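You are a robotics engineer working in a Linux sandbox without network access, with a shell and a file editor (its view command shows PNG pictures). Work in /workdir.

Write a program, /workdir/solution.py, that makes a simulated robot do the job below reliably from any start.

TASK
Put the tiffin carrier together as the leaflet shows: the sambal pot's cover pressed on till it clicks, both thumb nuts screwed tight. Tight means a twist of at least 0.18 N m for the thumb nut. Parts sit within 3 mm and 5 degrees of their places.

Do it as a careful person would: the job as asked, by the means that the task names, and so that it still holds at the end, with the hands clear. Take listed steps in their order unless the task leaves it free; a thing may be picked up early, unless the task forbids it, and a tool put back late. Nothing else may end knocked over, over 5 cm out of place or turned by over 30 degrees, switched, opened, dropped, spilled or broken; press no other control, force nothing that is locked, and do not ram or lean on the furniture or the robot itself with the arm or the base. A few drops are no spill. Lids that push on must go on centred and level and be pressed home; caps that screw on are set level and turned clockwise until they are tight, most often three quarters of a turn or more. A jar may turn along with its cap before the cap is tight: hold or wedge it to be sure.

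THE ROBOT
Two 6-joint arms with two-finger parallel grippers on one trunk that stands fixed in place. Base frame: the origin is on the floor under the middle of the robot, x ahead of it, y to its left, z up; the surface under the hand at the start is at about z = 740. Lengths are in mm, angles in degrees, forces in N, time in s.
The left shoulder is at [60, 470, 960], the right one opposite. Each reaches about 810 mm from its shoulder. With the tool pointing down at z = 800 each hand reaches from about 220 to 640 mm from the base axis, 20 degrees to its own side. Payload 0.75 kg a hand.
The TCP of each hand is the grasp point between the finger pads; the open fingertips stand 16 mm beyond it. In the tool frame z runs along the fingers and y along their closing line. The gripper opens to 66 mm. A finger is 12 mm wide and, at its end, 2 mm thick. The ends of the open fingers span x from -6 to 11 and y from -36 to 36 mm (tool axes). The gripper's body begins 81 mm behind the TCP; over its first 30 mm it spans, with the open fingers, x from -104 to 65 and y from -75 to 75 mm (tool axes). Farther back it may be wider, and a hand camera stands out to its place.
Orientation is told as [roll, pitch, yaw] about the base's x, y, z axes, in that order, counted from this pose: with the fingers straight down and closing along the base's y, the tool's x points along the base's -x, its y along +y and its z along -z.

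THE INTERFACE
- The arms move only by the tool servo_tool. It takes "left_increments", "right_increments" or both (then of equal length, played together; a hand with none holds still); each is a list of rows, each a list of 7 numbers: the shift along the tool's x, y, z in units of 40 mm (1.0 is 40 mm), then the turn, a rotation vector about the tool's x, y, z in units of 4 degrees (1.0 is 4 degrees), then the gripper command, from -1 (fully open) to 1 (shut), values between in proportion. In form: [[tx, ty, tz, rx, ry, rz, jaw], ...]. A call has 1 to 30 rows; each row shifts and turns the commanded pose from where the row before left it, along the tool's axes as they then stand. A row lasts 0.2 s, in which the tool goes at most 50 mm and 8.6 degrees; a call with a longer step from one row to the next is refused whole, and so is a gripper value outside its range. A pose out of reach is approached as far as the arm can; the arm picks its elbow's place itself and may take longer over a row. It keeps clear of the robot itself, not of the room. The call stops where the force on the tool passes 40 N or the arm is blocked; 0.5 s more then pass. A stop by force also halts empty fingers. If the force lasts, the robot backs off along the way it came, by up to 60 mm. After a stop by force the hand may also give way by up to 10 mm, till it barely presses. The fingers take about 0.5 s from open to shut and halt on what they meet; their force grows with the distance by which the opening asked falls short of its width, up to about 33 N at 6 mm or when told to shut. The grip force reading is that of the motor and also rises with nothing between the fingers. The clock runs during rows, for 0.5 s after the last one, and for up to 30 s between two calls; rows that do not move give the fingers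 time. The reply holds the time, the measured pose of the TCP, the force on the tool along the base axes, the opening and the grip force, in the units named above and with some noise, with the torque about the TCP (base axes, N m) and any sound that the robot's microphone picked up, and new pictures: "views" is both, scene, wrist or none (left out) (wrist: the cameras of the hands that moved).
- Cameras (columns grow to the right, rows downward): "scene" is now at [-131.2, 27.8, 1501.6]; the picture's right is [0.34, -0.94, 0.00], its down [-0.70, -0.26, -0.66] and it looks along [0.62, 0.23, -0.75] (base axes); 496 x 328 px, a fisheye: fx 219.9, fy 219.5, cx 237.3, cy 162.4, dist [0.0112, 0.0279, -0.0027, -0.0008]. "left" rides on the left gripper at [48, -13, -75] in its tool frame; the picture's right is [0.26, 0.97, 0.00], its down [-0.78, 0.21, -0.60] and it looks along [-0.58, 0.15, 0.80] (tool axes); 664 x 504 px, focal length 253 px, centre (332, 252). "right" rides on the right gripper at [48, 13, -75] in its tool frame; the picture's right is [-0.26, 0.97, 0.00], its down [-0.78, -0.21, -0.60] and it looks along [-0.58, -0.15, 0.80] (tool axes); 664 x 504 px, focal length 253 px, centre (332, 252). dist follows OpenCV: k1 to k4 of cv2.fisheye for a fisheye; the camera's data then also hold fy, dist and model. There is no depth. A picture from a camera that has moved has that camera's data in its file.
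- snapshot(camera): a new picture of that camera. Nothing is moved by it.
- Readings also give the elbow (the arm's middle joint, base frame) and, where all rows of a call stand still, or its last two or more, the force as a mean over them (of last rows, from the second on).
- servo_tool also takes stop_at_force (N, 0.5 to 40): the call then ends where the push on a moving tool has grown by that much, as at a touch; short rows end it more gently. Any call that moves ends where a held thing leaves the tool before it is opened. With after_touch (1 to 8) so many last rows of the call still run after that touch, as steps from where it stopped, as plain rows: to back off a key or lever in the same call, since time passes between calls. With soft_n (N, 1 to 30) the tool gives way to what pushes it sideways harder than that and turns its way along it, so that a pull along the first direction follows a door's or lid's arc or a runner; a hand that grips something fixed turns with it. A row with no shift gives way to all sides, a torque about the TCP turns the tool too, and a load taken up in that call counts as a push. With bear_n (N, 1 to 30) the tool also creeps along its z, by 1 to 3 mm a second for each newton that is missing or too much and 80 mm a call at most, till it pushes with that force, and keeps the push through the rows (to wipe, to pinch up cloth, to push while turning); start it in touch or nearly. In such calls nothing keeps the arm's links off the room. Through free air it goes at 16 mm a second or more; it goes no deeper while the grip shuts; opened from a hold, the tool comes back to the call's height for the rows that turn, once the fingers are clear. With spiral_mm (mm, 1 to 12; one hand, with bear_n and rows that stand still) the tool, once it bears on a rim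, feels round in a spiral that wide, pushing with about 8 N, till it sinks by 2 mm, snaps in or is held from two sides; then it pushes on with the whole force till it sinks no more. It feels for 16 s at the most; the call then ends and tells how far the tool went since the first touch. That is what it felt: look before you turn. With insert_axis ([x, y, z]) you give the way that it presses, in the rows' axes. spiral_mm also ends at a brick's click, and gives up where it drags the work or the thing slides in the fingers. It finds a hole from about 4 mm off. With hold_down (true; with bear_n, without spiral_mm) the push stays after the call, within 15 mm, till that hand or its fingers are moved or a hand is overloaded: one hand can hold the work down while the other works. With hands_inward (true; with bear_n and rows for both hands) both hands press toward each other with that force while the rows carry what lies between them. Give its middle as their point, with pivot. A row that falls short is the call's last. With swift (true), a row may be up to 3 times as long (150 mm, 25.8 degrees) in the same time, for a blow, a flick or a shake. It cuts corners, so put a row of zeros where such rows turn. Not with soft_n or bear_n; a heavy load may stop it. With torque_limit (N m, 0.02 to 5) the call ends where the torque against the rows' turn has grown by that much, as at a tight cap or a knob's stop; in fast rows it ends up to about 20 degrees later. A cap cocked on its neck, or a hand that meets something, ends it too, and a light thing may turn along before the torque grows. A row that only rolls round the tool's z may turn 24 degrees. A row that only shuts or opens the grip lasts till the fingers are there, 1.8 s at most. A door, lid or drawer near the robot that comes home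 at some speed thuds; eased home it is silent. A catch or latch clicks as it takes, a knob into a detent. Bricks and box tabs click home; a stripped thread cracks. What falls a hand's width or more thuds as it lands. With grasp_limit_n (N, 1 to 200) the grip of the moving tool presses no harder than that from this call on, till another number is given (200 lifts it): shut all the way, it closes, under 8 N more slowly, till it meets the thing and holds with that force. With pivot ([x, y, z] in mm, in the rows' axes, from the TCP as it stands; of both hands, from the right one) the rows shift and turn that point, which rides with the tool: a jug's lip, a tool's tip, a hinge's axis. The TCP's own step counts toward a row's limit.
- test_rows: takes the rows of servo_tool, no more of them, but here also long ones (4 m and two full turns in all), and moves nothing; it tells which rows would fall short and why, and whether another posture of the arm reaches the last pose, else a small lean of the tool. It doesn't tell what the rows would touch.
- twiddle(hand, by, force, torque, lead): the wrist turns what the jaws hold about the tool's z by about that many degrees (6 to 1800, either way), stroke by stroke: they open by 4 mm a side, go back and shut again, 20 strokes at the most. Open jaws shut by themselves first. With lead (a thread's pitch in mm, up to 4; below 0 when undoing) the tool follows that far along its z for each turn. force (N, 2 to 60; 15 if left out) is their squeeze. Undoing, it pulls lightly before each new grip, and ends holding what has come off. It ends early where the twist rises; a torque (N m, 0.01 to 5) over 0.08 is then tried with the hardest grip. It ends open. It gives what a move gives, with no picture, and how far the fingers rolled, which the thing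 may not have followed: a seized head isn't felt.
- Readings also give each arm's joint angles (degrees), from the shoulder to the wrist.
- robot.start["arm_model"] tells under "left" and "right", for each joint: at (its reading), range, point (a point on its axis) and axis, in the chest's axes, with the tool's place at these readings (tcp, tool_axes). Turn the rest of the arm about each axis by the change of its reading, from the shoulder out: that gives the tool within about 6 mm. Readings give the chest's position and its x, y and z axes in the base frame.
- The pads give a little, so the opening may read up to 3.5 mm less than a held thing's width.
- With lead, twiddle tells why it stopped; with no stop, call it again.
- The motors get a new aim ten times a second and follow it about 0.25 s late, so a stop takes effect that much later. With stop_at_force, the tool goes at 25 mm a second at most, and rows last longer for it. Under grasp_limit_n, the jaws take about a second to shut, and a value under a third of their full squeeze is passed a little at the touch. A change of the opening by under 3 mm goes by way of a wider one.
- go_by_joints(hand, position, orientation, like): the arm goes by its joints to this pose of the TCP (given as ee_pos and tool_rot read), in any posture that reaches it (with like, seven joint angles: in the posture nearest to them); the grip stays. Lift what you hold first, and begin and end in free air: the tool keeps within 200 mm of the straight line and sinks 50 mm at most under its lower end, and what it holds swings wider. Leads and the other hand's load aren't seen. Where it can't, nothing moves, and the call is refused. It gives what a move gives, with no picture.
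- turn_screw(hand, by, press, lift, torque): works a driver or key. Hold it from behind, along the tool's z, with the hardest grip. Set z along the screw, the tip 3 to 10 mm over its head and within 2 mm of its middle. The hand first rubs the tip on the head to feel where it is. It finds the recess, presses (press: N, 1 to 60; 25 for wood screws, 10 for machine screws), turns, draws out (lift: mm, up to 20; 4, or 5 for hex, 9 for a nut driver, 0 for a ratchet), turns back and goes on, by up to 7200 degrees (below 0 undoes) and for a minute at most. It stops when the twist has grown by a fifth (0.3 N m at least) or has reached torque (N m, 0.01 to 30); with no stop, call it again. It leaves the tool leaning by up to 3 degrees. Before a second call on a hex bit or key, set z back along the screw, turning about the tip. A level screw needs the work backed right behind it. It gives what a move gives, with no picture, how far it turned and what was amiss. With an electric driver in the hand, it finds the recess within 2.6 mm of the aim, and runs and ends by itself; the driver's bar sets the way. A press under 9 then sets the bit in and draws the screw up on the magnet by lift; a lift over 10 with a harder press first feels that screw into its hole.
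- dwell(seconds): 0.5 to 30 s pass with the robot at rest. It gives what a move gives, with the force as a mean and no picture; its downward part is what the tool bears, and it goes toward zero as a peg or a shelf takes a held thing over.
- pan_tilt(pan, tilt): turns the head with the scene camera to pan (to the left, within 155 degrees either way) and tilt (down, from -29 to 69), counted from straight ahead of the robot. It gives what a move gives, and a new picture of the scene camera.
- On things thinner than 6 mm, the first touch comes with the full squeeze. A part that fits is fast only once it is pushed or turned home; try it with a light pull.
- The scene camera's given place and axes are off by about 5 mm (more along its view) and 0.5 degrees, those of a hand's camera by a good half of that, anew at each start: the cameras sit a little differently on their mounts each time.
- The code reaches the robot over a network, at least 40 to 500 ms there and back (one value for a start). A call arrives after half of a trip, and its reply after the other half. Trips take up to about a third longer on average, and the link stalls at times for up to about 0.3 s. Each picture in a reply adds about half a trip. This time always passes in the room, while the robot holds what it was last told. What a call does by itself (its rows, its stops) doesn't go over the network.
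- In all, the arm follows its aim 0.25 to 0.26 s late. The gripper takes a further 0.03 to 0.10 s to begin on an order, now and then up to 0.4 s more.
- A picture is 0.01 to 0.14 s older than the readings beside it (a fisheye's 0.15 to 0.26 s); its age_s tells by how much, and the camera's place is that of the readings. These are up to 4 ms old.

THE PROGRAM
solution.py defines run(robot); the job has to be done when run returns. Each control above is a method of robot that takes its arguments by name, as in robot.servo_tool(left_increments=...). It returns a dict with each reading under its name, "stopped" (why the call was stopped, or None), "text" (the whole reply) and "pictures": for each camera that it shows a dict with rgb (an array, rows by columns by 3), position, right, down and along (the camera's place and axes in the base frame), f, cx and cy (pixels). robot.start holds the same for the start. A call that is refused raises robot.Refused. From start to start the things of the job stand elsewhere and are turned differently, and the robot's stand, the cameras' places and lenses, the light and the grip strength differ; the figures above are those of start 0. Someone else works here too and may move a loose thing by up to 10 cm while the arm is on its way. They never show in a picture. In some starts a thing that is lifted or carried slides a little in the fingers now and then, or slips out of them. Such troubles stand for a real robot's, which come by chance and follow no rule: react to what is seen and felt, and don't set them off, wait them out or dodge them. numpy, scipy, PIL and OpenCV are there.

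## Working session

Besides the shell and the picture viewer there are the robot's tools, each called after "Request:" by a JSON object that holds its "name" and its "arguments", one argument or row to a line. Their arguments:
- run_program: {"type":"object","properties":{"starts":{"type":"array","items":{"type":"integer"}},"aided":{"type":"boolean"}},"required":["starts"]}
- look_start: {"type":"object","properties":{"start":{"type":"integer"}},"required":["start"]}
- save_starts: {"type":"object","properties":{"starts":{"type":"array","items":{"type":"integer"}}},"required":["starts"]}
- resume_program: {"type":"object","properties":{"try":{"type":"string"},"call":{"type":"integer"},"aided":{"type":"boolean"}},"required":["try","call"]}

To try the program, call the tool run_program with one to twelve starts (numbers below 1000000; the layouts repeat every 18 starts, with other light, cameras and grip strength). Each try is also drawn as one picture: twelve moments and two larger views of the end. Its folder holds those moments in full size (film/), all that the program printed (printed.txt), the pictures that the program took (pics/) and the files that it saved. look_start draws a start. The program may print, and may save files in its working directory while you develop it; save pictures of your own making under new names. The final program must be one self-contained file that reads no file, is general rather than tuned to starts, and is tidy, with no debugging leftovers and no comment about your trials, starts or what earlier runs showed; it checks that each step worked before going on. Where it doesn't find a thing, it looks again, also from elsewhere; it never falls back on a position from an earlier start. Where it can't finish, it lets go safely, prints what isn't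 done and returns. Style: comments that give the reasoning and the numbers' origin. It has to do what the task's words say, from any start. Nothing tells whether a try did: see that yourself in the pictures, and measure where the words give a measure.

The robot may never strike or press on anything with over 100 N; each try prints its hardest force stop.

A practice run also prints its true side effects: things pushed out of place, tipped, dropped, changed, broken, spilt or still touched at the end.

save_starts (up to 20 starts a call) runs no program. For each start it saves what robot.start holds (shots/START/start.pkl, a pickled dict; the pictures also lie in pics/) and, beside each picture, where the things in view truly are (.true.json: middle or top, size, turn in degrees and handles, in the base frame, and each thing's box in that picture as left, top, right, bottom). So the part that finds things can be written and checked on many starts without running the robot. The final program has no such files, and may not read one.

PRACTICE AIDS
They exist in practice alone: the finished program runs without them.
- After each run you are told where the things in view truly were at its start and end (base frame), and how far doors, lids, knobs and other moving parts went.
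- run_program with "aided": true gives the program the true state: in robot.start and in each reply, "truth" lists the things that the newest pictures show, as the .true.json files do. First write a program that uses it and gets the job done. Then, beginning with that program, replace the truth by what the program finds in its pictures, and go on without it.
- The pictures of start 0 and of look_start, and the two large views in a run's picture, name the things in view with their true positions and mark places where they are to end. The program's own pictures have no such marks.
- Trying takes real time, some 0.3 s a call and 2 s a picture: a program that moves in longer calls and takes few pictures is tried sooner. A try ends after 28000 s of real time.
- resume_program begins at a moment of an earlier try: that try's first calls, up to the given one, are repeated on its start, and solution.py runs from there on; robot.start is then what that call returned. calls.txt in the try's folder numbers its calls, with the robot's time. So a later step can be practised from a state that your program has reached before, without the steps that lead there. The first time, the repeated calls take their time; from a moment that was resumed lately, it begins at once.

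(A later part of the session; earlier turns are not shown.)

```bash
cd /workdir; cat src/80_job.py
```

```text
# ----------------------------------------------------------------------------
# The leaflet's steps
# ----------------------------------------------------------------------------

NUT_SEAT, PITCH = 158.5, 1.0   # the height of a nut that bears on the handle; the rods are M6
CENTRE = [(0, 0, 0)]


def upright_spare(arm, T):
    """Degrees of the elbow's range that are left with the hand upright over a nut at T."""
    q = arm.reach(shift(z=30) @ shift(*T[:3, 3]) @ GRASPS[NUT][0].tool)
    return -99 if q is None else q[2] - JOINT_RANGE[2, 0]


def tightening_spare(room, T):
    """The least that an arm has to spare over the rod on its own side of a frame at T."""
    rods = sorted((T @ shift(x, 0, ROD_TOP) for x in (ROD_X, -ROD_X)), key=lambda rod: -rod[1, 3])
    return min(map(upright_spare, room.arms, rods))


def rod_spare(room, place, T, x):
    """What an arm that gets at a nut in this place has to spare over the rod at x of a frame at T."""
    far = [np.linalg.norm(place[:2, 3] - arm.shoulder[:2]) for arm in room.arms]
    return max(upright_spare(arm, T @ shift(x, 0, ROD_TOP)) for arm, mm in zip(room.arms, far) if mm <= max(min(far), 580))


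def pairing(room, T, nuts, rods):
    """Which nut goes best on which rod (its x) of a frame at T.  Returns the least spare, and the pairs."""
    orders = [list(zip(order, rods)) for order in itertools.permutations(nuts)]
    return max(((min(rod_spare(room, nut.pose, T, x) for nut, x in pairs), pairs) for pairs in orders), key=lambda found: found[0])


def choose_site(room, frame):
    """Where to build.  The nuts are turned with the hand upright, and so an arm reaches only
    about 570 mm; that holds for both arms only at the front, between the trays.  With the
    rods one behind the other, each hand's camera has both in view while the other hand works."""
    fixed = cKDTree(np.vstack([apply(T, kind.points) for kind, T in room.furniture()]))
    loose = [(thing, cKDTree(apply(thing.pose, thing.kind.points)[:, :2])) for thing in room.known(frame) if thing.kind in GRASPS]
    best, least = None, np.inf
    for x, y, angle in itertools.product(range(330, 390, 10), range(-90, 100, 10), (15, -15, 25, -25, 35, -35, 45, -45)):
        T = shift(x, y, TABLE) @ about(2, angle)
        points = apply(T, FRAME.points[::3])
        spare, pairs = pairing(room, T, [thing for thing in room.known() if thing.kind is NUT], (ROD_X, -ROD_X))
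        spare, gap = min(spare, tightening_spare(room, T)), fixed.query(points)[0].min()
        if spare > 6 and gap > 12 and room.floor_at((x, y)) == TABLE and x > room.front + 50:
            # A nut is taken last, with the hand upright beside the whole carrier, so it needs more room.
            in_way = [thing for thing, tree in loose if tree.query(points[:, :2])[0].min() < (60 if thing.kind is NUT else 35)]
            cost = 3 * len(in_way) + abs(y) / 10 + abs(angle) / 15 - min(spare, 20) / 3 - min(gap, 40) / 8
            if cost < least:
                best, least = (T, in_way, dict(pairs)), cost
    if best is None:
        raise Trouble("there is no room to build the carrier within reach")
    return best


def place_frame(room, frame):
    room.site, in_way, rods = choose_site(room, frame)
    log('site', room.site[:3, 3], heading(room.site), [t.name for t in in_way])
    for thing in in_way:
        # The carrier will stand between the arms, so a nut has to go to the side of the arm that is to fit it.
        set_aside(room, thing, lambda T: thing not in rods or rod_spare(room, T, room.site, rods[thing]) > 6)
    set_down(room, *fetch(room, frame, room.site, HOVER, room.arms))
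    room.frame = frame


def is_shifted(room):
    return np.linalg.norm((room.frame.pose - room.site)[:2, 3]) > 30 or tightening_spare(room, room.frame.pose) < 2


def reach_for_rod(room, site):
    """Brings a hand before the rod that has farther to go to the site.  A low hold tilts the carrier least:
    under the top tier's eye, or else over it, or at the very tip or the nut that is there.
    Returns the arm, the pose for its hand and the width of what it is to hold, or None."""
    frame = room.frame
    x = max((ROD_X, -ROD_X), key=lambda x: np.linalg.norm((site - frame.pose) @ (x, 0, 0, 1)))
    nuts = [thing for thing in room.fitted if thing.kind is NUT and thing.seat[0, 3] * x > 0]
    arms = sorted(room.arms, key=lambda arm: np.linalg.norm(apply(frame.pose, (x, 0, 0)) - arm.shoulder))
    for (z, width), arm in itertools.product([(110, 6), (156, 6), (ROD_TOP, 25 if nuts else 6)], arms):
        opening = width + 18
        there = Clearance(arm, opening, room.shapes(frame, *room.fitted))
        shut = Clearance(arm, width, room.shapes(frame, *nuts))
        tools = [Grasp((x, 0, z), width, opening, angle, lean).tool for angle in range(0, 360, 15) for lean in (*LEANS, 55, -55)]
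        tools = [frame.pose @ tool for tool in tools if there.of_hand(site @ tool) > 5 and shut.of_hand(frame.pose @ tool) > 1.5
                 and all(arm.reach(site @ tool @ back, 4) is not None for back in (shift(), STAND_OFF))]
        room.park(arm.other)
        with contextlib.suppress(Trouble):
            return arm, reach_in(room, arm, tools, opening, Clearance(arm, opening, room.shapes(), arm.other)), width
    return None


def draw_back(room):
    """Slides a carrier that has been shifted back to its site, where the hands reach the nuts.
    Returns whether a hand has found room to do so."""
    frame = room.frame
    room.stir(2, 2)
    room.measure((room.top() or [frame])[0], [], FOOT * ROD_X, 1.2, room.arms)
    site = nearest_twin(FRAME, room.site, frame.pose)
    way = reach_for_rod(room, site)
    if not way:
        return False
    arm, T, width = way
    arm.settle(T @ shift(z=-25), PAD, within=1.5, height=3)
    arm.settle(T, PAD, within=1.5, height=1.5, touching=True)
    arm.set_opening(0)
    log('draw back', arm.side, arm.width, arm.miss(T, PAD), truth(room, frame))
    if not width - 3.5 < arm.width < width + 2:
        raise Trouble(f"the fingers closed to {arm.width:.0f} mm on the carrier's rod")
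    T = site @ inverse(frame.pose) @ arm.tcp
    arm.follow(list(arm.line(arm.tcp, T, step=5)), pace=4, touching=True)
    arm.settle(T, PAD, within=3, height=3, touching=True)
    log('   drawn', arm.miss(T, PAD), arm.reply[arm.side + '_wrist_force'], room.robot.snapshot(camera='scene')['text'][:0], truth(room, (room.top() or [frame])[0]))
    frame.stay.pose = site
    room.stir(8, 8)
    arm.set_opening(width + 18)
    arm.steer(arm.tcp @ STAND_OFF, touching=True)
    return True


def landmarks(room, base):
    """The carrier's uppermost big part, and then `base`, which it helps to find."""
    return list(dict.fromkeys([*room.top(), base]))


class Joint:
    """How a thing goes into the carrier.  `seat` is its place in the axes of `base`.  On the way
    down, its `points` first meet the base `meets` mm above the seat, where they have `play` mm
    of room all round.  From `shown` mm above the seat both sides of the joint can be seen."""

    def __init__(self, thing, base, seat, points, meets, shown, play):
        self.thing, self.base, self.seat, self.points = thing, base, seat, np.array(points, float)
        self.meets, self.shown, self.play = meets, shown, play

    def goal(self, up=0):
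        return shift(z=up) @ level(self.base.pose @ self.seat)

    def turn_like(self, T):
        """Turns the seat to the heading of T, one of its twins."""
        self.seat = self.seat @ about(2, heading(inverse(self.goal()) @ T))

    def offsets(self, up=0):
        """Where each point, or the one so many mm above it, is from its place at the seat."""
        points = self.points + (0, 0, up)
        return apply(inverse(self.goal()) @ self.thing.pose, points) - points


def on_rods(thing, frame, seat, eye_height):
    meets = ROD_TOP - eye_height - seat
    return Joint(thing, frame, shift(z=seat), [(ROD_X, 0, eye_height), (-ROD_X, 0, eye_height)], meets, meets + 20, 1.0)


def mate(room, arm, joint):
    """Starts the held thing into its joint.  The arm scatters by about as much as there is play,
    so a try may end on the edge: then the thing is lifted, measured anew and tried again.  A
    measurement may err the same way each time, so later tries stray from it by up to a mm."""
    bases, depth = landmarks(room, joint.base), 7
    carry(room, arm, joint.goal(joint.shown + 15))
    for attempt in range(12):
        arm.steer(joint.goal(joint.shown) @ inverse(arm.grip), touching=attempt > 0)
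        room.stir()
        study(room, arm, bases, joint.points, 0.25 + joint.play / 8, 1 if attempt else 2.5)
        room.make_way(arm, joint.shown - joint.meets + depth, 0)
        stray = shift(*room.rng.normal(0, 0.07 * attempt, 2))
        enter(arm, stray @ joint.goal(joint.meets), joint.points.mean(0), depth)
        if joint.thing.kind is NUT:
            # Friction holds a nut on the bevel of the rod's tip; turned to and fro, it slides down.
            log('   before wiggle', joint.offsets().ravel() - [0, 0, joint.meets])
            arm.wind(*[(0, arm.command[5] + degrees) for degrees in (-20, 0, -20, 0)])
        log('   ARM', joint.offsets().ravel() - [0, 0, joint.meets] * len(joint.points))
        if joint.offsets()[:, 2].max() < joint.meets - 2:
            # The arm has sunk, but the thing may have stayed behind and slid in the fingers.
            room.stir()
            study(room, arm, bases[:1], joint.points, 0.8, 1, 1)
            off = joint.offsets()
            log('   SEEN', off.ravel() - [0, 0, joint.meets] * len(joint.points))
            if off[:, 2].max() < joint.meets - 2.5 and np.hypot(*off[:, :2].T).max() < 3.5:
                return
        room.make_way(arm, 0, joint.shown - joint.meets + depth)
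        arm.steer(shift(z=12) @ arm.tcp, touching=True)
    raise Trouble(f"the {joint.thing.name} does not go into its place")


def is_seated(room, joint):
    """Measures the thing where it should now be.  If it is there, it counts as part of the carrier.

    A part that has missed its seat lies 4 mm too high or more, on one side at least.  A
    measurement errs by up to 2 mm, and in tilt by 1.5 degrees and a mm at the thing's rim."""
    thing, is_plate = joint.thing, joint.thing.kind is DIVIDER
    if thing in room.fitted:
        room.fitted.remove(thing)
    # Of the divider only the top edge shows well, and its ends are hidden in their slots.
    up, doubt = (DIVIDER.height, spread((0.6, 1.5, 1.5), 1)) if is_plate else (0, spread(2, 1.5))
    bases = landmarks(room, joint.base)[:2 if joint.base is room.frame else 1]
    for views in (2, 4):
        room.stir(1.5, 1)
        thing.stay = Stay(inverse(room.frame.pose) @ joint.goal(), doubt, room.frame.stay)
        room.measure(thing, bases, joint.points + (0, 0, up), 1.0, room.arms, views)
        log('SEAT', thing.name, to_twist(inverse(joint.goal()) @ thing.pose) * [1, 1, 1, 57, 57, 57], truth(room, thing))
        off, is_level = joint.offsets(up), tilt(thing.pose) < 1.5 + np.degrees(1 / thing.kind.radius)
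        if np.hypot(*off[:, :2].T).max() < 4.5 and off[:, 2].max() < 2.5 and (is_plate or is_level):
            thing.seat = inverse(room.frame.pose) @ (joint.goal() if is_plate else thing.pose)
            room.fitted.append(thing)
            return True
    return False


def fit(room, joint):
    """Puts a thing into its place in the carrier, unless an earlier try has left it there."""
    thing = joint.thing
    thing.hints = [joint.goal()]
    if not thing.stay or np.linalg.norm((thing.pose - joint.goal())[:3, 3]) < 6:
        if is_seated(room, joint):
            return
    arm, goal = fetch(room, thing, joint.goal(), joint.shown + 20, room.arms)
    joint.turn_like(goal)
    mate(room, arm, joint)
    room.make_way(arm, joint.meets, joint.shown - joint.meets + 35)
    height = lower(arm, joint.goal())
    log('   in hand at', joint.offsets().ravel())
    if height > 5:
        raise Trouble(f"the {thing.name} sticks {height:.0f} mm above its place")
    release(arm, arm.grasp.letting, joint.shown + 25)
    if not is_seated(room, joint):
        raise Trouble(f"the {thing.name} does not sit in its place")


def press_cover(room, cover, pot):
    """Presses on the cover's middle with two fingertips, harder and harder, till it snaps."""
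    arm, T = touch_top(room, cover, LEANS[:3], pot)
    for newtons in (8, 14, 20, 26, 32):
        arm.push(newtons, TIP)
        log('press', newtons, arm.miss(T, TIP), arm.reply[arm.side + '_wrist_force'], arm.heard)
        if newtons >= 14 and has_snapped(room):
            break
    arm.push(0, TIP)
    arm.steer(T @ STAND_OFF, touching=True)


def has_snapped(room):
    return any(re.search("snap|click", sound) for arm in room.arms for sound in arm.heard)


def close_pot(room, cover, pot):
    """Loose, the cover rests 23.5 mm above the pot's foot; it snaps down by 1.2 mm."""
    joint = Joint(cover, pot, shift(z=23.5), CENTRE, 6.5, 25, 0.3)
    if cover not in room.fitted:
        fit(room, joint)
    press_cover(room, cover, pot)
    joint.seat = shift(z=-1.2) @ joint.seat
    if not is_seated(room, joint) or not has_snapped(room):
        raise Trouble(f"the {cover.name} has not clicked home")


SWING = 40               # degrees to each side of the line across the handle, which the fingers then clear
GENTLE, LOOSE = 23, 35   # openings that turn a free nut of 25 mm, and that pass round it
ON_AXIS = np.array([0, 0, 16.0])
# N m: a nut has met the handle; the task's figure; and what is aimed at, since a reading scatters by 0.02.
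SNUG, TIGHT, AIM = 0.08, 0.18, 0.26


def round_nut(arm, frame, nut, tips, pinch=ON_AXIS):
    """The pose of a hand upright over a nut at this place, closing across the handle, with
    the point `pinch` of the tool on the nut's axis, so many mm above the table."""
    tools = [shift(*nut[:2], TABLE + tips) @ about(2, heading(frame.pose) + angle) @ DOWN @ shift(*-pinch) for angle in (0, 180)]
    return min(tools, key=lambda T: abs(joints_for(arm.shoulder, T)[5]))


def centre_on(room, arm, nut, tips, pinch, roll=0):
    """Brings the open fingers, which are round the nut, to its middle.  The hand's own camera has it in full view."""
    room.stir(2, 1)
    if nut not in room.fitted:
        nut.stay = Stay(nut.seat, PLAY, room.frame.stay)
    if not room.look(arm, [nut]):
        raise Trouble(f"the {nut.name} is not between the fingers")
    tool = round_nut(arm, room.frame, nut.pose[:3, 3], tips, pinch) @ shift(*pinch) @ about(2, roll) @ shift(*-pinch)
    arm.settle(tool, pinch, within=0.9, height=1.8, touching=True)
    log('   centred', arm.miss(tool, pinch) * [1, 1, 1, 57, 57, 57], truth(room, nut))


def steady(room, arm, nut):
    """Holds the carrier by this nut, so that it cannot turn along with the other one.  The hand
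    leans away from its fellow, and pinches too lightly to undo a tight nut.  Returns its pose."""
    outward = level(room.frame.pose) @ about(2, 90 - 90 * np.sign(nut.seat[0, 3])) @ shift(ROD_X, 0, NUT_SEAT + 10)
    tools = [outward @ about(2, side) @ about(1, lean) @ about(2, flip) @ DOWN @ shift(*-PAD)
             for side, lean, flip in itertools.product(range(-45, 46, 15), range(20, 61, 5), (0, 180))]
    T = reach_in(room, arm, tools, 40, Clearance(arm, 40, room.shapes(), arm.other, np.linspace(-SWING, SWING, 5)))
    arm.settle(T @ shift(z=-25), PAD, within=1.5, height=3)
    arm.steer(T, PAD, touching=True)
    arm.settle(T, PAD, within=1.2, height=2, touching=True)
    arm.set_opening(GENTLE + 0.5)
    log('   steady', arm.width, arm.reply[arm.side + '_finger_force'], arm.miss(T, PAD) * [1, 1, 1, 57, 57, 57])
    return T


def go_round(room, arm, nut):
    """Brings the open fingers down on both sides of a nut that is on its rod."""
    tool = round_nut(arm, room.frame, nut.pose[:3, 3], nut.seat[2, 3] + 4)
    arm.set_opening(40)
    room.travel(arm, arm.reach(tool @ STAND_OFF))
    arm.settle(tool @ shift(z=-20), ON_AXIS, within=1.2, height=3)
    arm.steer(tool, ON_AXIS, touching=True)


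def start_nut(room, nut, x):
    """Sets a nut on the rod at this x and runs it down to within a turn of the handle."""
    frame = room.frame
    joint = Joint(nut, frame, shift(x, 0, ROD_TOP - 4.4), CENTRE, 4.4, 24, 0.4)
    nut.hints = [joint.goal(), joint.goal(-5)]
    arms = [arm for arm in room.arms if upright_spare(arm, joint.goal()) > 2]
    if np.linalg.norm((nut.pose - joint.goal(-2))[:3, 3]) < 7:
        arm = max(room.arms, key=lambda arm: upright_spare(arm, joint.goal()))
        nut.seat = shift(x, 0, np.clip(nut.pose[2, 3] - TABLE, NUT_SEAT, joint.seat[2, 3]))
        go_round(room, arm, nut)
    else:
        arm, _ = fetch(room, nut, joint.goal(), 30, arms, GRASPS[NUT][:2])
        joint.turn_like(round_nut(arm, frame, joint.goal()[:3, 3], ROD_TOP) @ DOWN)
        mate(room, arm, joint)
        lower(arm, joint.goal())
        log('   NUT at', joint.offsets().ravel(), np.round(arm.q), truth(room, nut))
        release(arm, LOOSE, 0)
        nut.seat = joint.seat
    room.park(arm.other)
    centre_on(room, arm, nut, nut.seat[2, 3] + 1, ON_AXIS)
    middle = arm.reading[5]
    for stroke in range(int((nut.seat[2, 3] - NUT_SEAT - 0.7) / PITCH * 180 / SWING)):
        arm.wind((LOOSE, middle - SWING), (GENTLE, middle + SWING))
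        log('   stroke', stroke, 'twist %.3f' % arm.twist, arm.width, arm.reply[arm.side + '_finger_force'])
        if arm.twist > 0.22:   # twice the wrist's friction: the nut has come down on the handle
            break
    arm.wind((LOOSE, middle))
    arm.steer(arm.tcp @ STAND_OFF, touching=True)
    joint.seat = shift(x, 0, NUT_SEAT + 1)
    if not is_seated(room, joint):
        raise Trouble(f"the {nut.name} has not run down its rod")


def wrist_friction(arm):
    """The twist that the wrist reads when it turns clockwise with nothing in the fingers."""
    start, twists = arm.command[5], []
    for step in range(1, 7):
        arm.wind((LOOSE, start + 4 * step))
        twists.append(arm.twist)
    return np.mean(twists[1:])


def turn_nut(room, arm, nut, friction, span, step, enough):
    """One stroke with the hardest grip, in steps, till the nut resists with `enough` N m.
    Returns the greatest twist that it took, as a mean of two readings in small steps."""
    # A long stroke has to turn about the nut's axis; a short one holds best in the pads' middle.
    pinch, tips = (ON_AXIS, 4) if span > SWING else (ON_AXIS + (3, 0, 0), 3)
    centre_on(room, arm, nut, NUT_SEAT + tips, pinch, -span / 2)
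    start, twists, most = arm.command[5], [0], 0
    arm.wind((0, start))
    for angle in range(step, span + 1, step):
        arm.wind((0, start + angle))
        twists.append(arm.twist - friction)
        most = max(most, twists[-1] if span > SWING else np.mean(twists[-2:]))
        if most > enough:
            break
    log('   turn', arm.side, ' '.join('%.2f' % t for t in twists[1:]), 'w', arm.width, arm.reply[arm.side + '_finger_force'], truth(room, nut).split('|')[0])
    # The wrist is unwound before the fingers open, or it would fling the carrier round.
    arm.wind((0, arm.reading[5] - DEAD_BAND[5]), (LOOSE, arm.reading[5]), (LOOSE, start))
    return most


def tighten(room, nut, other, aim):
    """Turns a nut till it takes `aim` N m, while the other hand holds the carrier by the other nut."""
    arm = max(room.arms, key=lambda arm: arm.sign * (nut.pose[1, 3] - other.pose[1, 3]))
    go_round(room, arm, nut)
    hold = steady(room, arm.other, other)
    centre_on(room, arm, nut, NUT_SEAT + 4, ON_AXIS, -SWING)
    friction, twists = wrist_friction(arm), [0]
    log('tighten', arm.side, aim, 'friction %.3f' % friction)
    while not nut.is_snug and len(twists) < 20:
        twists.append(turn_nut(room, arm, nut, friction, 2 * SWING, 20, SNUG))
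        nut.is_snug = twists[-1] > SNUG
    # Weak fingers slip on the nut just short of the aim; more strokes would then add nothing.
    while nut.is_snug and max(twists) < aim and sum(twist > TIGHT for twist in twists) < 5 and len(twists) < 32:
        twists.append(turn_nut(room, arm, nut, friction, 30, 3, aim))
    nut.seat[2, 3] = NUT_SEAT
    arm.other.set_opening(40)
    arm.other.steer(hold @ STAND_OFF, touching=True)
    room.park(arm.other)
    arm.steer(arm.tcp @ STAND_OFF, touching=True)
    room.stir(4, 3)
    room.measure(room.top()[0], [], FOOT * 60, 1.5, room.arms)
    log('TIGHTENED', np.round(twists, 2))
    if max(twists) < min(aim, TIGHT + 0.03):
        raise Trouble(f"a {nut.name} has taken only {max(twists):.2f} N m")
```

```bash
cd /workdir; cat src/90_run.py; python3 dev/final.py
```

```text
# ----------------------------------------------------------------------------
# The whole job
# ----------------------------------------------------------------------------


def back_off(room, arm):
    """Draws the hand out from among the things: straight up, or back along empty fingers if that is clearer."""
    if not arm.held:
        arm.set_opening(max(arm.opening, arm.width + 8))
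    for step in range(8):
        clearance = room.clearance(arm)
        if step > 1 and clearance(arm.q) > 12 and not (arm.held and to_clear_rods(room, arm.held)):
            return
        ways = [shift(z=25) @ arm.tcp] + [arm.tcp @ shift(z=-25)] * (not arm.held)
        ways = [T for T in ways if arm.reach(T) is not None and T[2, 3] < 1080]
        if not ways:
            return
        arm.steer(max(ways, key=lambda T: clearance(arm.reach(T))), touching=True)


def put_away(room, arm):
    """Stands what is still in the hand at a free place, by feel if it cannot be seen."""
    thing, clearance = arm.held, Clearance(arm, arm.grasp.letting, room.shapes(arm.held))
    for place in free_places(room, thing):
        place, _ = best_hold(arm, thing.kind, place, arm.grasp, HOVER, clearance)
        if place is not None:
            carry(room, arm, shift(z=45) @ place)
            with contextlib.suppress(Trouble):
                study(room, arm, [], FOOT * thing.kind.radius, 3, slid=6, views=1)
            room.park(arm.other)
            lower(arm, place)
            release(arm, arm.grasp.letting, HOVER)
            return
    raise Trouble(f"there is no place to put the {thing.name} down")


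def withdraw(room):
    """From whatever state: both hands empty and parked.  A hand that leans is under the other one, so it goes first."""
    for arm in room.arms:
        arm.anchor()
    for arm in sorted(room.arms, key=lambda arm: (arm.held is not None, -tilt(arm.tcp))):
        if not room.is_parked(arm) or arm.held:
            back_off(room, arm)
            if arm.held:
                put_away(room, arm)
            with contextlib.suppress(Trouble):   # the other hand may be in its way for now
                room.park(arm)
    for arm in room.arms:
        room.park(arm)


def take_stock(room):
    """Empties the hands, finds all things anew and brings the carrier back to its site.
    It may swivel about the rod that it is drawn by, so that can take a few goes."""
    for goes_left in range(3, -1, -1):
        withdraw(room)
        survey(room)
        if not (goes_left and room.frame and is_shifted(room) and draw_back(room)):
            return


def attempt(room, task, needs, action):
    """Does a step.  Whatever goes wrong, the hands withdraw, look at all things anew and begin the step again."""
    for room.failures in range(6):
        try:
            if room.failures:
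                take_stock(room)
            missing = [thing.name for thing in needs if not thing.stay]
            if missing:
                raise Trouble(f"the {missing[0]} is not found")
            action()
            log('DONE', task, room.arms[0].reply['t'])
            return True
        except Exception as trouble:
            log('TROUBLE', task, room.arms[0].reply['t'], traceback.format_exc(-4))
            print(f"Trouble with {task}: {trouble}")
    return False


def run(robot):
    frame, lid, handle = Thing("tiffin frame", FRAME), Thing("tiffin lid", LID), Thing("tiffin handle", HANDLE)
    green, yellow, pink = (Thing(f"{colour} tiffin tier", kind) for colour, kind in zip(("green", "yellow", "pink"), TINTS))
    divider, pot, cover = Thing("tier divider", DIVIDER), Thing("sambal pot", POT), Thing("sambal pot cover", COVER)
    nuts = [Thing("thumb nut", NUT), Thing("thumb nut", NUT)]
    # Big things are looked for first, since they hide the small ones and mimic their edges.
    room = Room(robot, [green, yellow, pink, lid, frame, handle, divider, pot, cover, *nuts])

    def fitting(joint):
        return f"fitting the {joint.thing.name}", [], lambda: fit(room, joint)

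    def start_next_nut():
        loose = [nut for nut in nuts if nut not in room.fitted]
        rods = [x for x in (ROD_X, -ROD_X) if all(nut in loose or nut.seat[0, 3] * x < 0 for nut in nuts)]
        pairs = [(nut, x) for nut in loose for x in rods if np.linalg.norm(apply(inverse(frame.pose), nut.pose[:3, 3]) - (x, 0, 162)) < 8]
        start_nut(room, *(pairs or pairing(room, frame.pose, loose, rods)[1])[0])

    def tightening(which, aim):
        return "tightening the nuts", nuts, lambda: tighten(room, *room.fitted[-2:][::which], aim)

    # The leaflet's order.  The divider stands across the tier's eyes, in slots that begin 31 mm
    # above its seat; the pot stands in a ring 6.6 mm deep.  One nut is brought down first so
    # that the handle lies flat, and so that it holds while the other is tightened.
    steps = [("finding the things", [], lambda: take_stock(room)),
             ("setting up the frame", [frame, *nuts], lambda: place_frame(room, frame)),
             fitting(on_rods(green, frame, 4, 43.5)),
             fitting(Joint(divider, green, shift(z=4.3) @ about(2, 90), [(50, 0, 0), (-50, 0, 0)], 31, 55, 0.6)),
             fitting(on_rods(yellow, frame, 50, 43.5)),
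             fitting(on_rods(pink, frame, 96, 43.5)),
             fitting(Joint(pot, pink, shift(z=5.5), CENTRE, 6.6, 40, 0.6)),
             ("closing the sambal pot", [], lambda: close_pot(room, cover, pot)),
             fitting(on_rods(lid, frame, 141.5, 7)),
             fitting(on_rods(handle, frame, 153.5, 0)),
             ("starting the first nut", nuts, start_next_nut),
             ("starting the second nut", nuts, start_next_nut),
             tightening(-1, SNUG), tightening(1, AIM), tightening(-1, AIM)]
    while steps and attempt(room, *steps[0]):
        steps.pop(0)
    attempt(room, "clearing the hands", [], lambda: withdraw(room))
    print("Not done: " + ", ".join(dict.fromkeys(step[0] for step in steps)) if steps else "The tiffin carrier is put together.")
undefined set()
unused in leaflet_outline {'eye'}
unused in reach_in {'mark'}
unused in start_nut {'stroke'}
unused in measure {'hope'}
attrs set only set()
2449 lines; over 120: 46 over 130: [837, 1521, 1858, 1987, 2423]
```

```bash
cd /workdir; cat src/50_room.py
```

```text
# ----------------------------------------------------------------------------
# Keeping clear, and getting about
# ----------------------------------------------------------------------------

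PLATFORM = 185, 590, 840   # the front, the side and the top of the slab that the arms stand on
FOREARM_RADIUS = 55
ELBOW_ROOM = 15       # both arms stray, so they are kept so many mm farther from each other than from things


def beside_forearm(frame, points):
    """How far these points are from the forearm that begins at this frame."""
    x, y, z = apply(inverse(frame), points).T
    return np.sqrt((x - x.clip(0, FOREARM)) ** 2 + y ** 2 + z ** 2) - FOREARM_RADIUS


class Clearance:
    """Tells for joint angles how near the arm, and its load, come to anything else.

    `shapes` are pairs of a kind and a pose.  The `other` arm counts where it is, and with
    its hand rolled by each of the angles `rolls`."""

    def __init__(self, arm, opening, shapes, other=None, rolls=(0,)):
        self.arm, self.other, self.body = arm, other, hand_body(arm.sign, opening)
        self.points = np.vstack([apply(T, kind.points) for kind, T in shapes] + [np.zeros((1, 3))])
        self.load = apply(arm.grip, arm.held.kind.points[::2]) if arm.held else np.zeros((1, 3))
        # A wall may stand right beside the slab or the table, which ends 310 mm or more beyond a tray's middle.
        self.wall = max([PLATFORM[1]] + [arm.sign * T[1, 3] + 290 for kind, T in shapes if kind is TRAY])
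        if other:
            frames, hand = joint_frames(other.shoulder, other.q), hand_body(other.sign, max(other.width, other.opening))
            self.other_hand = np.vstack([apply(frames[-1] @ about(2, roll), hand.points) for roll in rolls])
            self.other_forearm = apply(frames[2], np.linspace((0, 0, 0), (FOREARM, 0, 0), 16))

    def tree(self):
        return cKDTree(self.points)

    def from_things(self, T):
        """How far the hand at T is from the shapes.  Its bulk is less well known than
        the fingers are, and swings wider, so it is taken as 5 mm larger."""
        local = apply(inverse(T), self.points)
        local = local[np.all(np.abs(local + [20, 0, 110]) < [130, 120, 170], axis=1)]
        gaps = self.body.distance(local).min(1, initial=45)
        return min(gaps[:-4].min(), gaps[-4:].min() - 5)

    def of_hand(self, T):
        """The hand's part, without the table."""
        x, y, z = apply(T, self.body.corners.reshape(-1, 3)).T
        from_robot = min(np.maximum(x - PLATFORM[0], z - PLATFORM[2]).min(), x.min() - 60)
        return min(self.from_things(T), from_robot, self.wall - np.abs(y).max())

    def of_forearm(self, q):
        """The forearm's part.  Its elbow swings outward when the hand is drawn in."""
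        elbow = joint_frames(self.arm.shoulder, q)[2]
        return min(beside_forearm(elbow, self.points[::3]).min(), self.wall - abs(elbow[1, 3]) - FOREARM_RADIUS)

    def between_arms(self, q):
        frames = joint_frames(self.arm.shoulder, q)
        if not self.other or np.linalg.norm(self.other_hand[0] - frames[-1][:3, 3]) > 600:
            return 40.0
        least = 40.0 + ELBOW_ROOM
        for points, girth in ((self.other_hand, 0), (self.other_forearm, FOREARM_RADIUS)):
            local = apply(inverse(frames[-1]), points)
            least = min(least, min(self.body.distance(local).min(), beside_forearm(frames[2], points).min()) - girth)
            if self.arm.held:
                least = min(least, cdist(local[::3], self.load[::3]).min() - girth - 5)
        return least - ELBOW_ROOM

    def __call__(self, q):
        frames = joint_frames(self.arm.shoulder, q)
        load = apply(frames[-1], self.load)
        x, y, z = np.vstack([apply(frames[-1], self.body.corners.reshape(-1, 3)), load]).T
        # The table lies below, and a wall stands behind it.
        return min(self.of_hand(frames[-1]), self.tree.query(load, distance_upper_bound=40)[0].min(),
                   self.of_forearm(q), self.between_arms(q),
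                   z.min() - TRAY_FLOOR, 820 - x.max(), self.wall - np.abs(y).max())

    def along(self, way, floor):
        """The least clearance on the way through these joint angles; the test ends below `floor`."""
        least = 40.0
        for a, b in zip(way, way[1:]):
            # A degree of each joint moves the hand by at most about so many mm.
            count = int(np.linalg.norm((b - a) * [11, 11, 8, 4, 4, 2]) / 18) + 1
            for k in range(count):
                least = min(least, self(a + (b - a) * (k + 1) / count))
                if least < floor:
                    return least
        return least


def raised(arm, q, height):
    """The joint angles for the same pose lifted to this height, and drawn in as far as that needs."""
    T = arm.tcp_at(q)
    T[2, 3] = max(T[2, 3], height)
    inward = unit((arm.shoulder - T[:3, 3]) * [1, 1, 0])
    found = (arm.reach(shift(*inward * mm) @ T) for mm in range(0, 200, 10))
    return next((q for q in found if q is not None), q)


def ways_between(arm, start, goal):
    """Ways to the goal's joint angles, the short ones first: straight; lifted at one end or both;
    and with a step back along the fingers, or toward the arm's own side, at one end."""
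    def asides(q):
        T = arm.tcp_at(q)
        found = map(arm.reach, (T @ shift(z=-70), shift(y=80 * arm.sign) @ T, shift(x=-60, y=50 * arm.sign) @ T, shift(x=60) @ T))
        return [q for q in found if q is not None]

    yield [goal]
    for first, last in [(start, goal), *[(q, goal) for q in asides(start)], *[(start, q) for q in asides(goal)]]:
        for height in (860, 930, 1000, 1070):
            up, over = raised(arm, first, height), raised(arm, last, height)
            drawn_in = (up + over) / 2 + [0, -25, 20, 0, 5, 0]
            for middle in ([up], [over], [up, over], [up, drawn_in, over]):
                yield [first, *middle, last, goal]


def route(arm, goal, clearance):
    """Joint angles to pass on the way to the goal's: the shortest way that keeps 20 mm
    clear, or else the clearest.  None if every way comes too near to something."""
    if clearance(goal) < 0:
        return None
    enough = min(20, clearance(arm.q) - 1, clearance(goal) - 1)
    best, most = None, min(8, enough - 3)
    for count, way in enumerate(ways_between(arm, arm.q, goal)):
        least = clearance.along([arm.q, *way], most)
        if least > most:
            best, most = way, least
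        if most >= enough or best and count >= 16:   # steps aside are for need only
            break
    return best


# ----------------------------------------------------------------------------
# The room: the arms, the things, and the pictures that tell where they are
# ----------------------------------------------------------------------------

# This line of sight from a hand's camera (tool axes) passes well clear of the fingers.
SIGHT = unit(np.array([-0.27, 0, 0.96]))
CALIBRATED = spread(0.8, 0.25)   # how far a calibrated camera may be from where it is thought to be
PLAY = spread((0.6, 0.6, 0.4), (0.4, 0.4, 0.6))   # an eye is 1 mm wider than its rod all round


def standing(mm, degrees):
    """The doubt of a thing on a level floor: it may only shift and turn."""
    return spread((mm, mm, 0.3), (0.2, 0.2, degrees))


class Room:
    def __init__(self, robot, things):
        self.robot = robot
        self.arms = [Arm(robot, "left"), Arm(robot, "right")]
        self.arms[0].other, self.arms[1].other = self.arms[::-1]
        self.things, self.pictures, self.belief = list(things), [], None
        self.front = None      # the x of the table's front edge
        self.site = None       # where the carrier is to be built
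        self.frame, self.fitted = None, []   # the carrier as far as it is built
        self.rng = np.random.default_rng(0)
        self.failures = 0      # of the present step; with each, chance has more say in the choice of a grasp

    def known(self, *but):
        return [thing for thing in self.things if thing.stay and thing not in but]

    def shapes(self, *but):
        return [(thing.kind, thing.pose) for thing in self.known(*but)]

    def furniture(self):
        return [(thing.kind, thing.pose) for thing in self.known() if thing.kind in (TRAY, RACK, LEAFLET)]

    def top(self):
        """The carrier's uppermost tier or its lid, which shows well, in a list of one or none."""
        return [thing for thing in self.fitted if thing.kind.outline in (tier_outline, lid_outline)][-1:]

    def floor_at(self, place):
        for tray in self.known():
            if tray.kind is TRAY and np.all(np.abs(apply(inverse(tray.pose), (*place[:2], 0))[:2]) < (150, 160)):
                return TRAY_FLOOR
        return TABLE

    def footing(self, kind, T, mm, degrees):
        """The guess and the doubt for a thing that rests at about T.  It stands level on the
        floor there, unless it is so near to a tray's rim that it may lean on it."""
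        floor, points = self.floor_at(T[:3, 3]), apply(T, kind.points)
        leans = any(cdist(apply(tray.pose, TRAY.points), points).min() < 9 for tray in self.known() if tray.kind is TRAY)
        if leans or abs(T[2, 3] - floor) > 7 or tilt(T) > 4:
            return T, spread((mm, mm, 2), (1.5, 1.5, degrees))
        return shift(*T[:2, 3], floor) @ about(2, heading(T)), standing(mm, degrees)

    def clearance(self, arm):
        return Clearance(arm, max(arm.width, arm.opening), self.shapes(arm.held), arm.other)

    def travel(self, arm, goal):
        """Takes the arm to these joint angles, with the other one out of the way."""
        self.park(arm.other)
        way = route(arm, goal, self.clearance(arm))
        if way is None:
            raise Trouble(f"there is no clear way for the {arm.side} arm")
        arm.go(way)

    def make_way(self, arm, down, up):
        """Parks the other arm if it is near where this hand is about to go, straight down and up."""
        clearance = Clearance(arm, max(arm.width, arm.opening) + 8, [], arm.other)
        way = [joints_for(arm.shoulder, shift(z=z) @ arm.tcp) for z in np.linspace(-down, up, 9)]
        if min(clearance.between_arms(q) for q in [arm.q, *way]) < 3:
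            log('   MAKE WAY')
            self.park(arm.other)

    @staticmethod
    def parking(arm):
        """High over the arm's own corner of the table."""
        return shift(310, 400 * arm.sign, 1020) @ DOWN

    def is_parked(self, arm):
        return np.linalg.norm(arm.miss(self.parking(arm))[:3]) < 40

    def park(self, arm):
        if not self.is_parked(arm):
            way = route(arm, joints_for(arm.shoulder, self.parking(arm)), self.clearance(arm))
            if way is None:
                raise Trouble(f"there is no clear way back for the {arm.side} arm")
            arm.go(way)

    def renew(self, thing, T, doubt):
        """The thing has moved or may have, so earlier pictures no longer tell where it is."""
        thing.stay = Stay(T, doubt)

    def stir(self, mm=1.0, degrees=0.7):
        """The carrier has been touched and may have slid by about so much."""
        frame = self.frame
        self.renew(frame, shift(*frame.pose[:2, 3], TABLE) @ about(2, heading(frame.pose)), standing(mm, degrees))
        for thing in self.fitted:
            thing.stay = Stay(thing.seat, PLAY, frame.stay)

    def adjust(self, *fresh, rounds=1):
        pictures = [picture for picture in self.pictures if picture.sightings]
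        # The first pictures, from all over the table, and the latest are enough for the calibration.
        pictures = list(dict.fromkeys([*pictures[:26], *pictures[-36:], *fresh]))
        return [Adjustment(self.arms, pictures, [thing.stay for thing in self.known()]) for _ in range(rounds)][-1]

    def photograph(self, arm):
        picture = Picture(arm, self.robot.snapshot(camera=arm.side)["pictures"][arm.side], self.arms)
        self.pictures.append(picture)
        return picture

    def sight(self, picture, thing):
        """Fits the thing's outline where it should be, and failing that in a wider round."""
        if thing.holder:
            thing.holder.grip = inverse(thing.holder.tcp) @ thing.stay.pose
        doubt = self.adjust(picture).doubt(picture, thing.stay) + np.diag(spread(0.2, 0.1) ** 2)
        for wider in (1.5, 4):
            record(self, picture, thing, doubt * wider ** 2)
            sighting = best_sighting(picture, thing.kind, thing.stay.pose, doubt * wider ** 2, self.known(thing), self.rng)
            log('   look', self.pictures.index(picture), picture.arm.side, thing.name, 'match %.2f share %.2f' % (sighting.match, sighting.share), to_twist(inverse(thing.stay.pose) @ sighting.pose) * [1, 1, 1, 57, 57, 57] if sighting.match else '', 'sd %.1f' % np.sqrt(np.trace(doubt[:3, :3])))
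            if sighting.is_good:
                sighting.stay = thing.stay
                picture.sightings.append(sighting)
                return True
        return False

    def look(self, arm, things):
        """Takes a picture and returns those of the things that are found in it."""
        picture = self.photograph(arm)
        found = [thing for thing in things if self.sight(picture, thing)]
        self.belief = self.adjust(rounds=3)
        for thing in things:
            if thing.holder:
                thing.holder.grip = inverse(thing.holder.tcp) @ thing.stay.pose
        keep(self, picture, things, found)
        picture.shelve()
        return found

    def viewpoints(self, arm, point):
        """Joint angles, drawn by lot, from which the arm's camera has this point before it."""
        toward = point - arm.shoulder
        facing_it, clearance = about(2, np.degrees(np.arctan2(toward[1], toward[0]))), self.clearance(arm)
        for lean, side, yaw, far in self.rng.uniform((-5, -45, -170, 115), (70, 45, 170, 270), (600, 4)):
            turn = (facing_it @ about(1, -lean) @ about(0, side) @ about(2, yaw) @ DOWN)[:3, :3]
            q = arm.reach(pose(turn, point - turn @ (arm.mount[:3, 3] + far * SIGHT)), 3)
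            if q is not None and clearance(q) > 15:
                yield q

    def measure(self, thing, bases, points, within, movers, views=1):
        """Looks till it is known within so many mm how these points of the thing (its axes)
        lie to the last of `bases`; the other bases help to find that one.

        Each time the view is taken that promises most.  The arms `movers` go where they
        are needed.  The thing has to show in at least so many `views`."""
        pair, seen, still = [thing, *bases[-1:]], [], list(self.arms)
        places = apply(thing.pose, points)
        moves = np.array([np.hstack([sign * adjoint(shift(*-place) @ part.pose)[:3] for part, sign in zip(pair, (1, -1))])
                          for place in places]) * [[1], [1], [0.5]]

        def blur(covariance):
            return np.sqrt(np.einsum("kij,jl,kil->k", moves, covariance, moves).max())

        def promise(arm, q):
            view = View(arm, q - arm.offset, self.arms)
            weights = block_diag(*[view.foresee(part, self.known(part)) for part in pair])
            camera = np.vstack([adjoint(inverse(part.pose) @ view.camera) for part in pair]) * CALIBRATED
            gain = covariance @ weights.T
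            noise = np.eye(len(weights)) + weights @ (covariance + camera @ camera.T) @ weights.T
            # Going somewhere has to be worth a sixth of the error, and more if it is far.
            effort = np.abs(q - arm.q).sum()
            return blur(covariance - gain @ np.linalg.solve(noise, gain.T)) * (1 + 0.15 * (effort > 0) + effort / 2500)

        self.belief = self.adjust()
        for _ in range(views + 5):
            covariance = self.belief.covariance(*[part.stay for part in pair])
            if blur(covariance) < within and seen.count(thing) >= views and pair[-1] in seen:
                log('  measured blur %.2f' % blur(covariance), *[truth(self, part) for part in pair])
                return
            choices = [(promise(arm, arm.q), arm, arm.q) for arm in still]
            if not choices or min(choice[0] for choice in choices) > min(within, 0.9 * blur(covariance)):
                choices += [(promise(arm, q), arm, q) for arm in movers
                            for q in itertools.islice(self.viewpoints(arm, places.mean(0)), 40)]
            for hope, arm, q in sorted(choices, key=lambda choice: choice[0])[:6]:
                way = route(arm, q, self.clearance(arm)) if np.any(q != arm.q) else []
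                if way is not None:
                    log('   view', arm.side, 'blur %.2f -> %.2f' % (blur(covariance), hope), 'moves' if way else 'stays')
                    arm.go(way)
                    seen += self.look(arm, [*bases, thing])
                    still = [other for other in still if other is not arm]
                    break
        if thing not in seen or pair[-1] not in seen or blur(self.belief.covariance(*[part.stay for part in pair])) > 2 * within:
            raise Trouble(f"the {thing.name if thing not in seen else pair[-1].name} is not to be seen where it should be")
```

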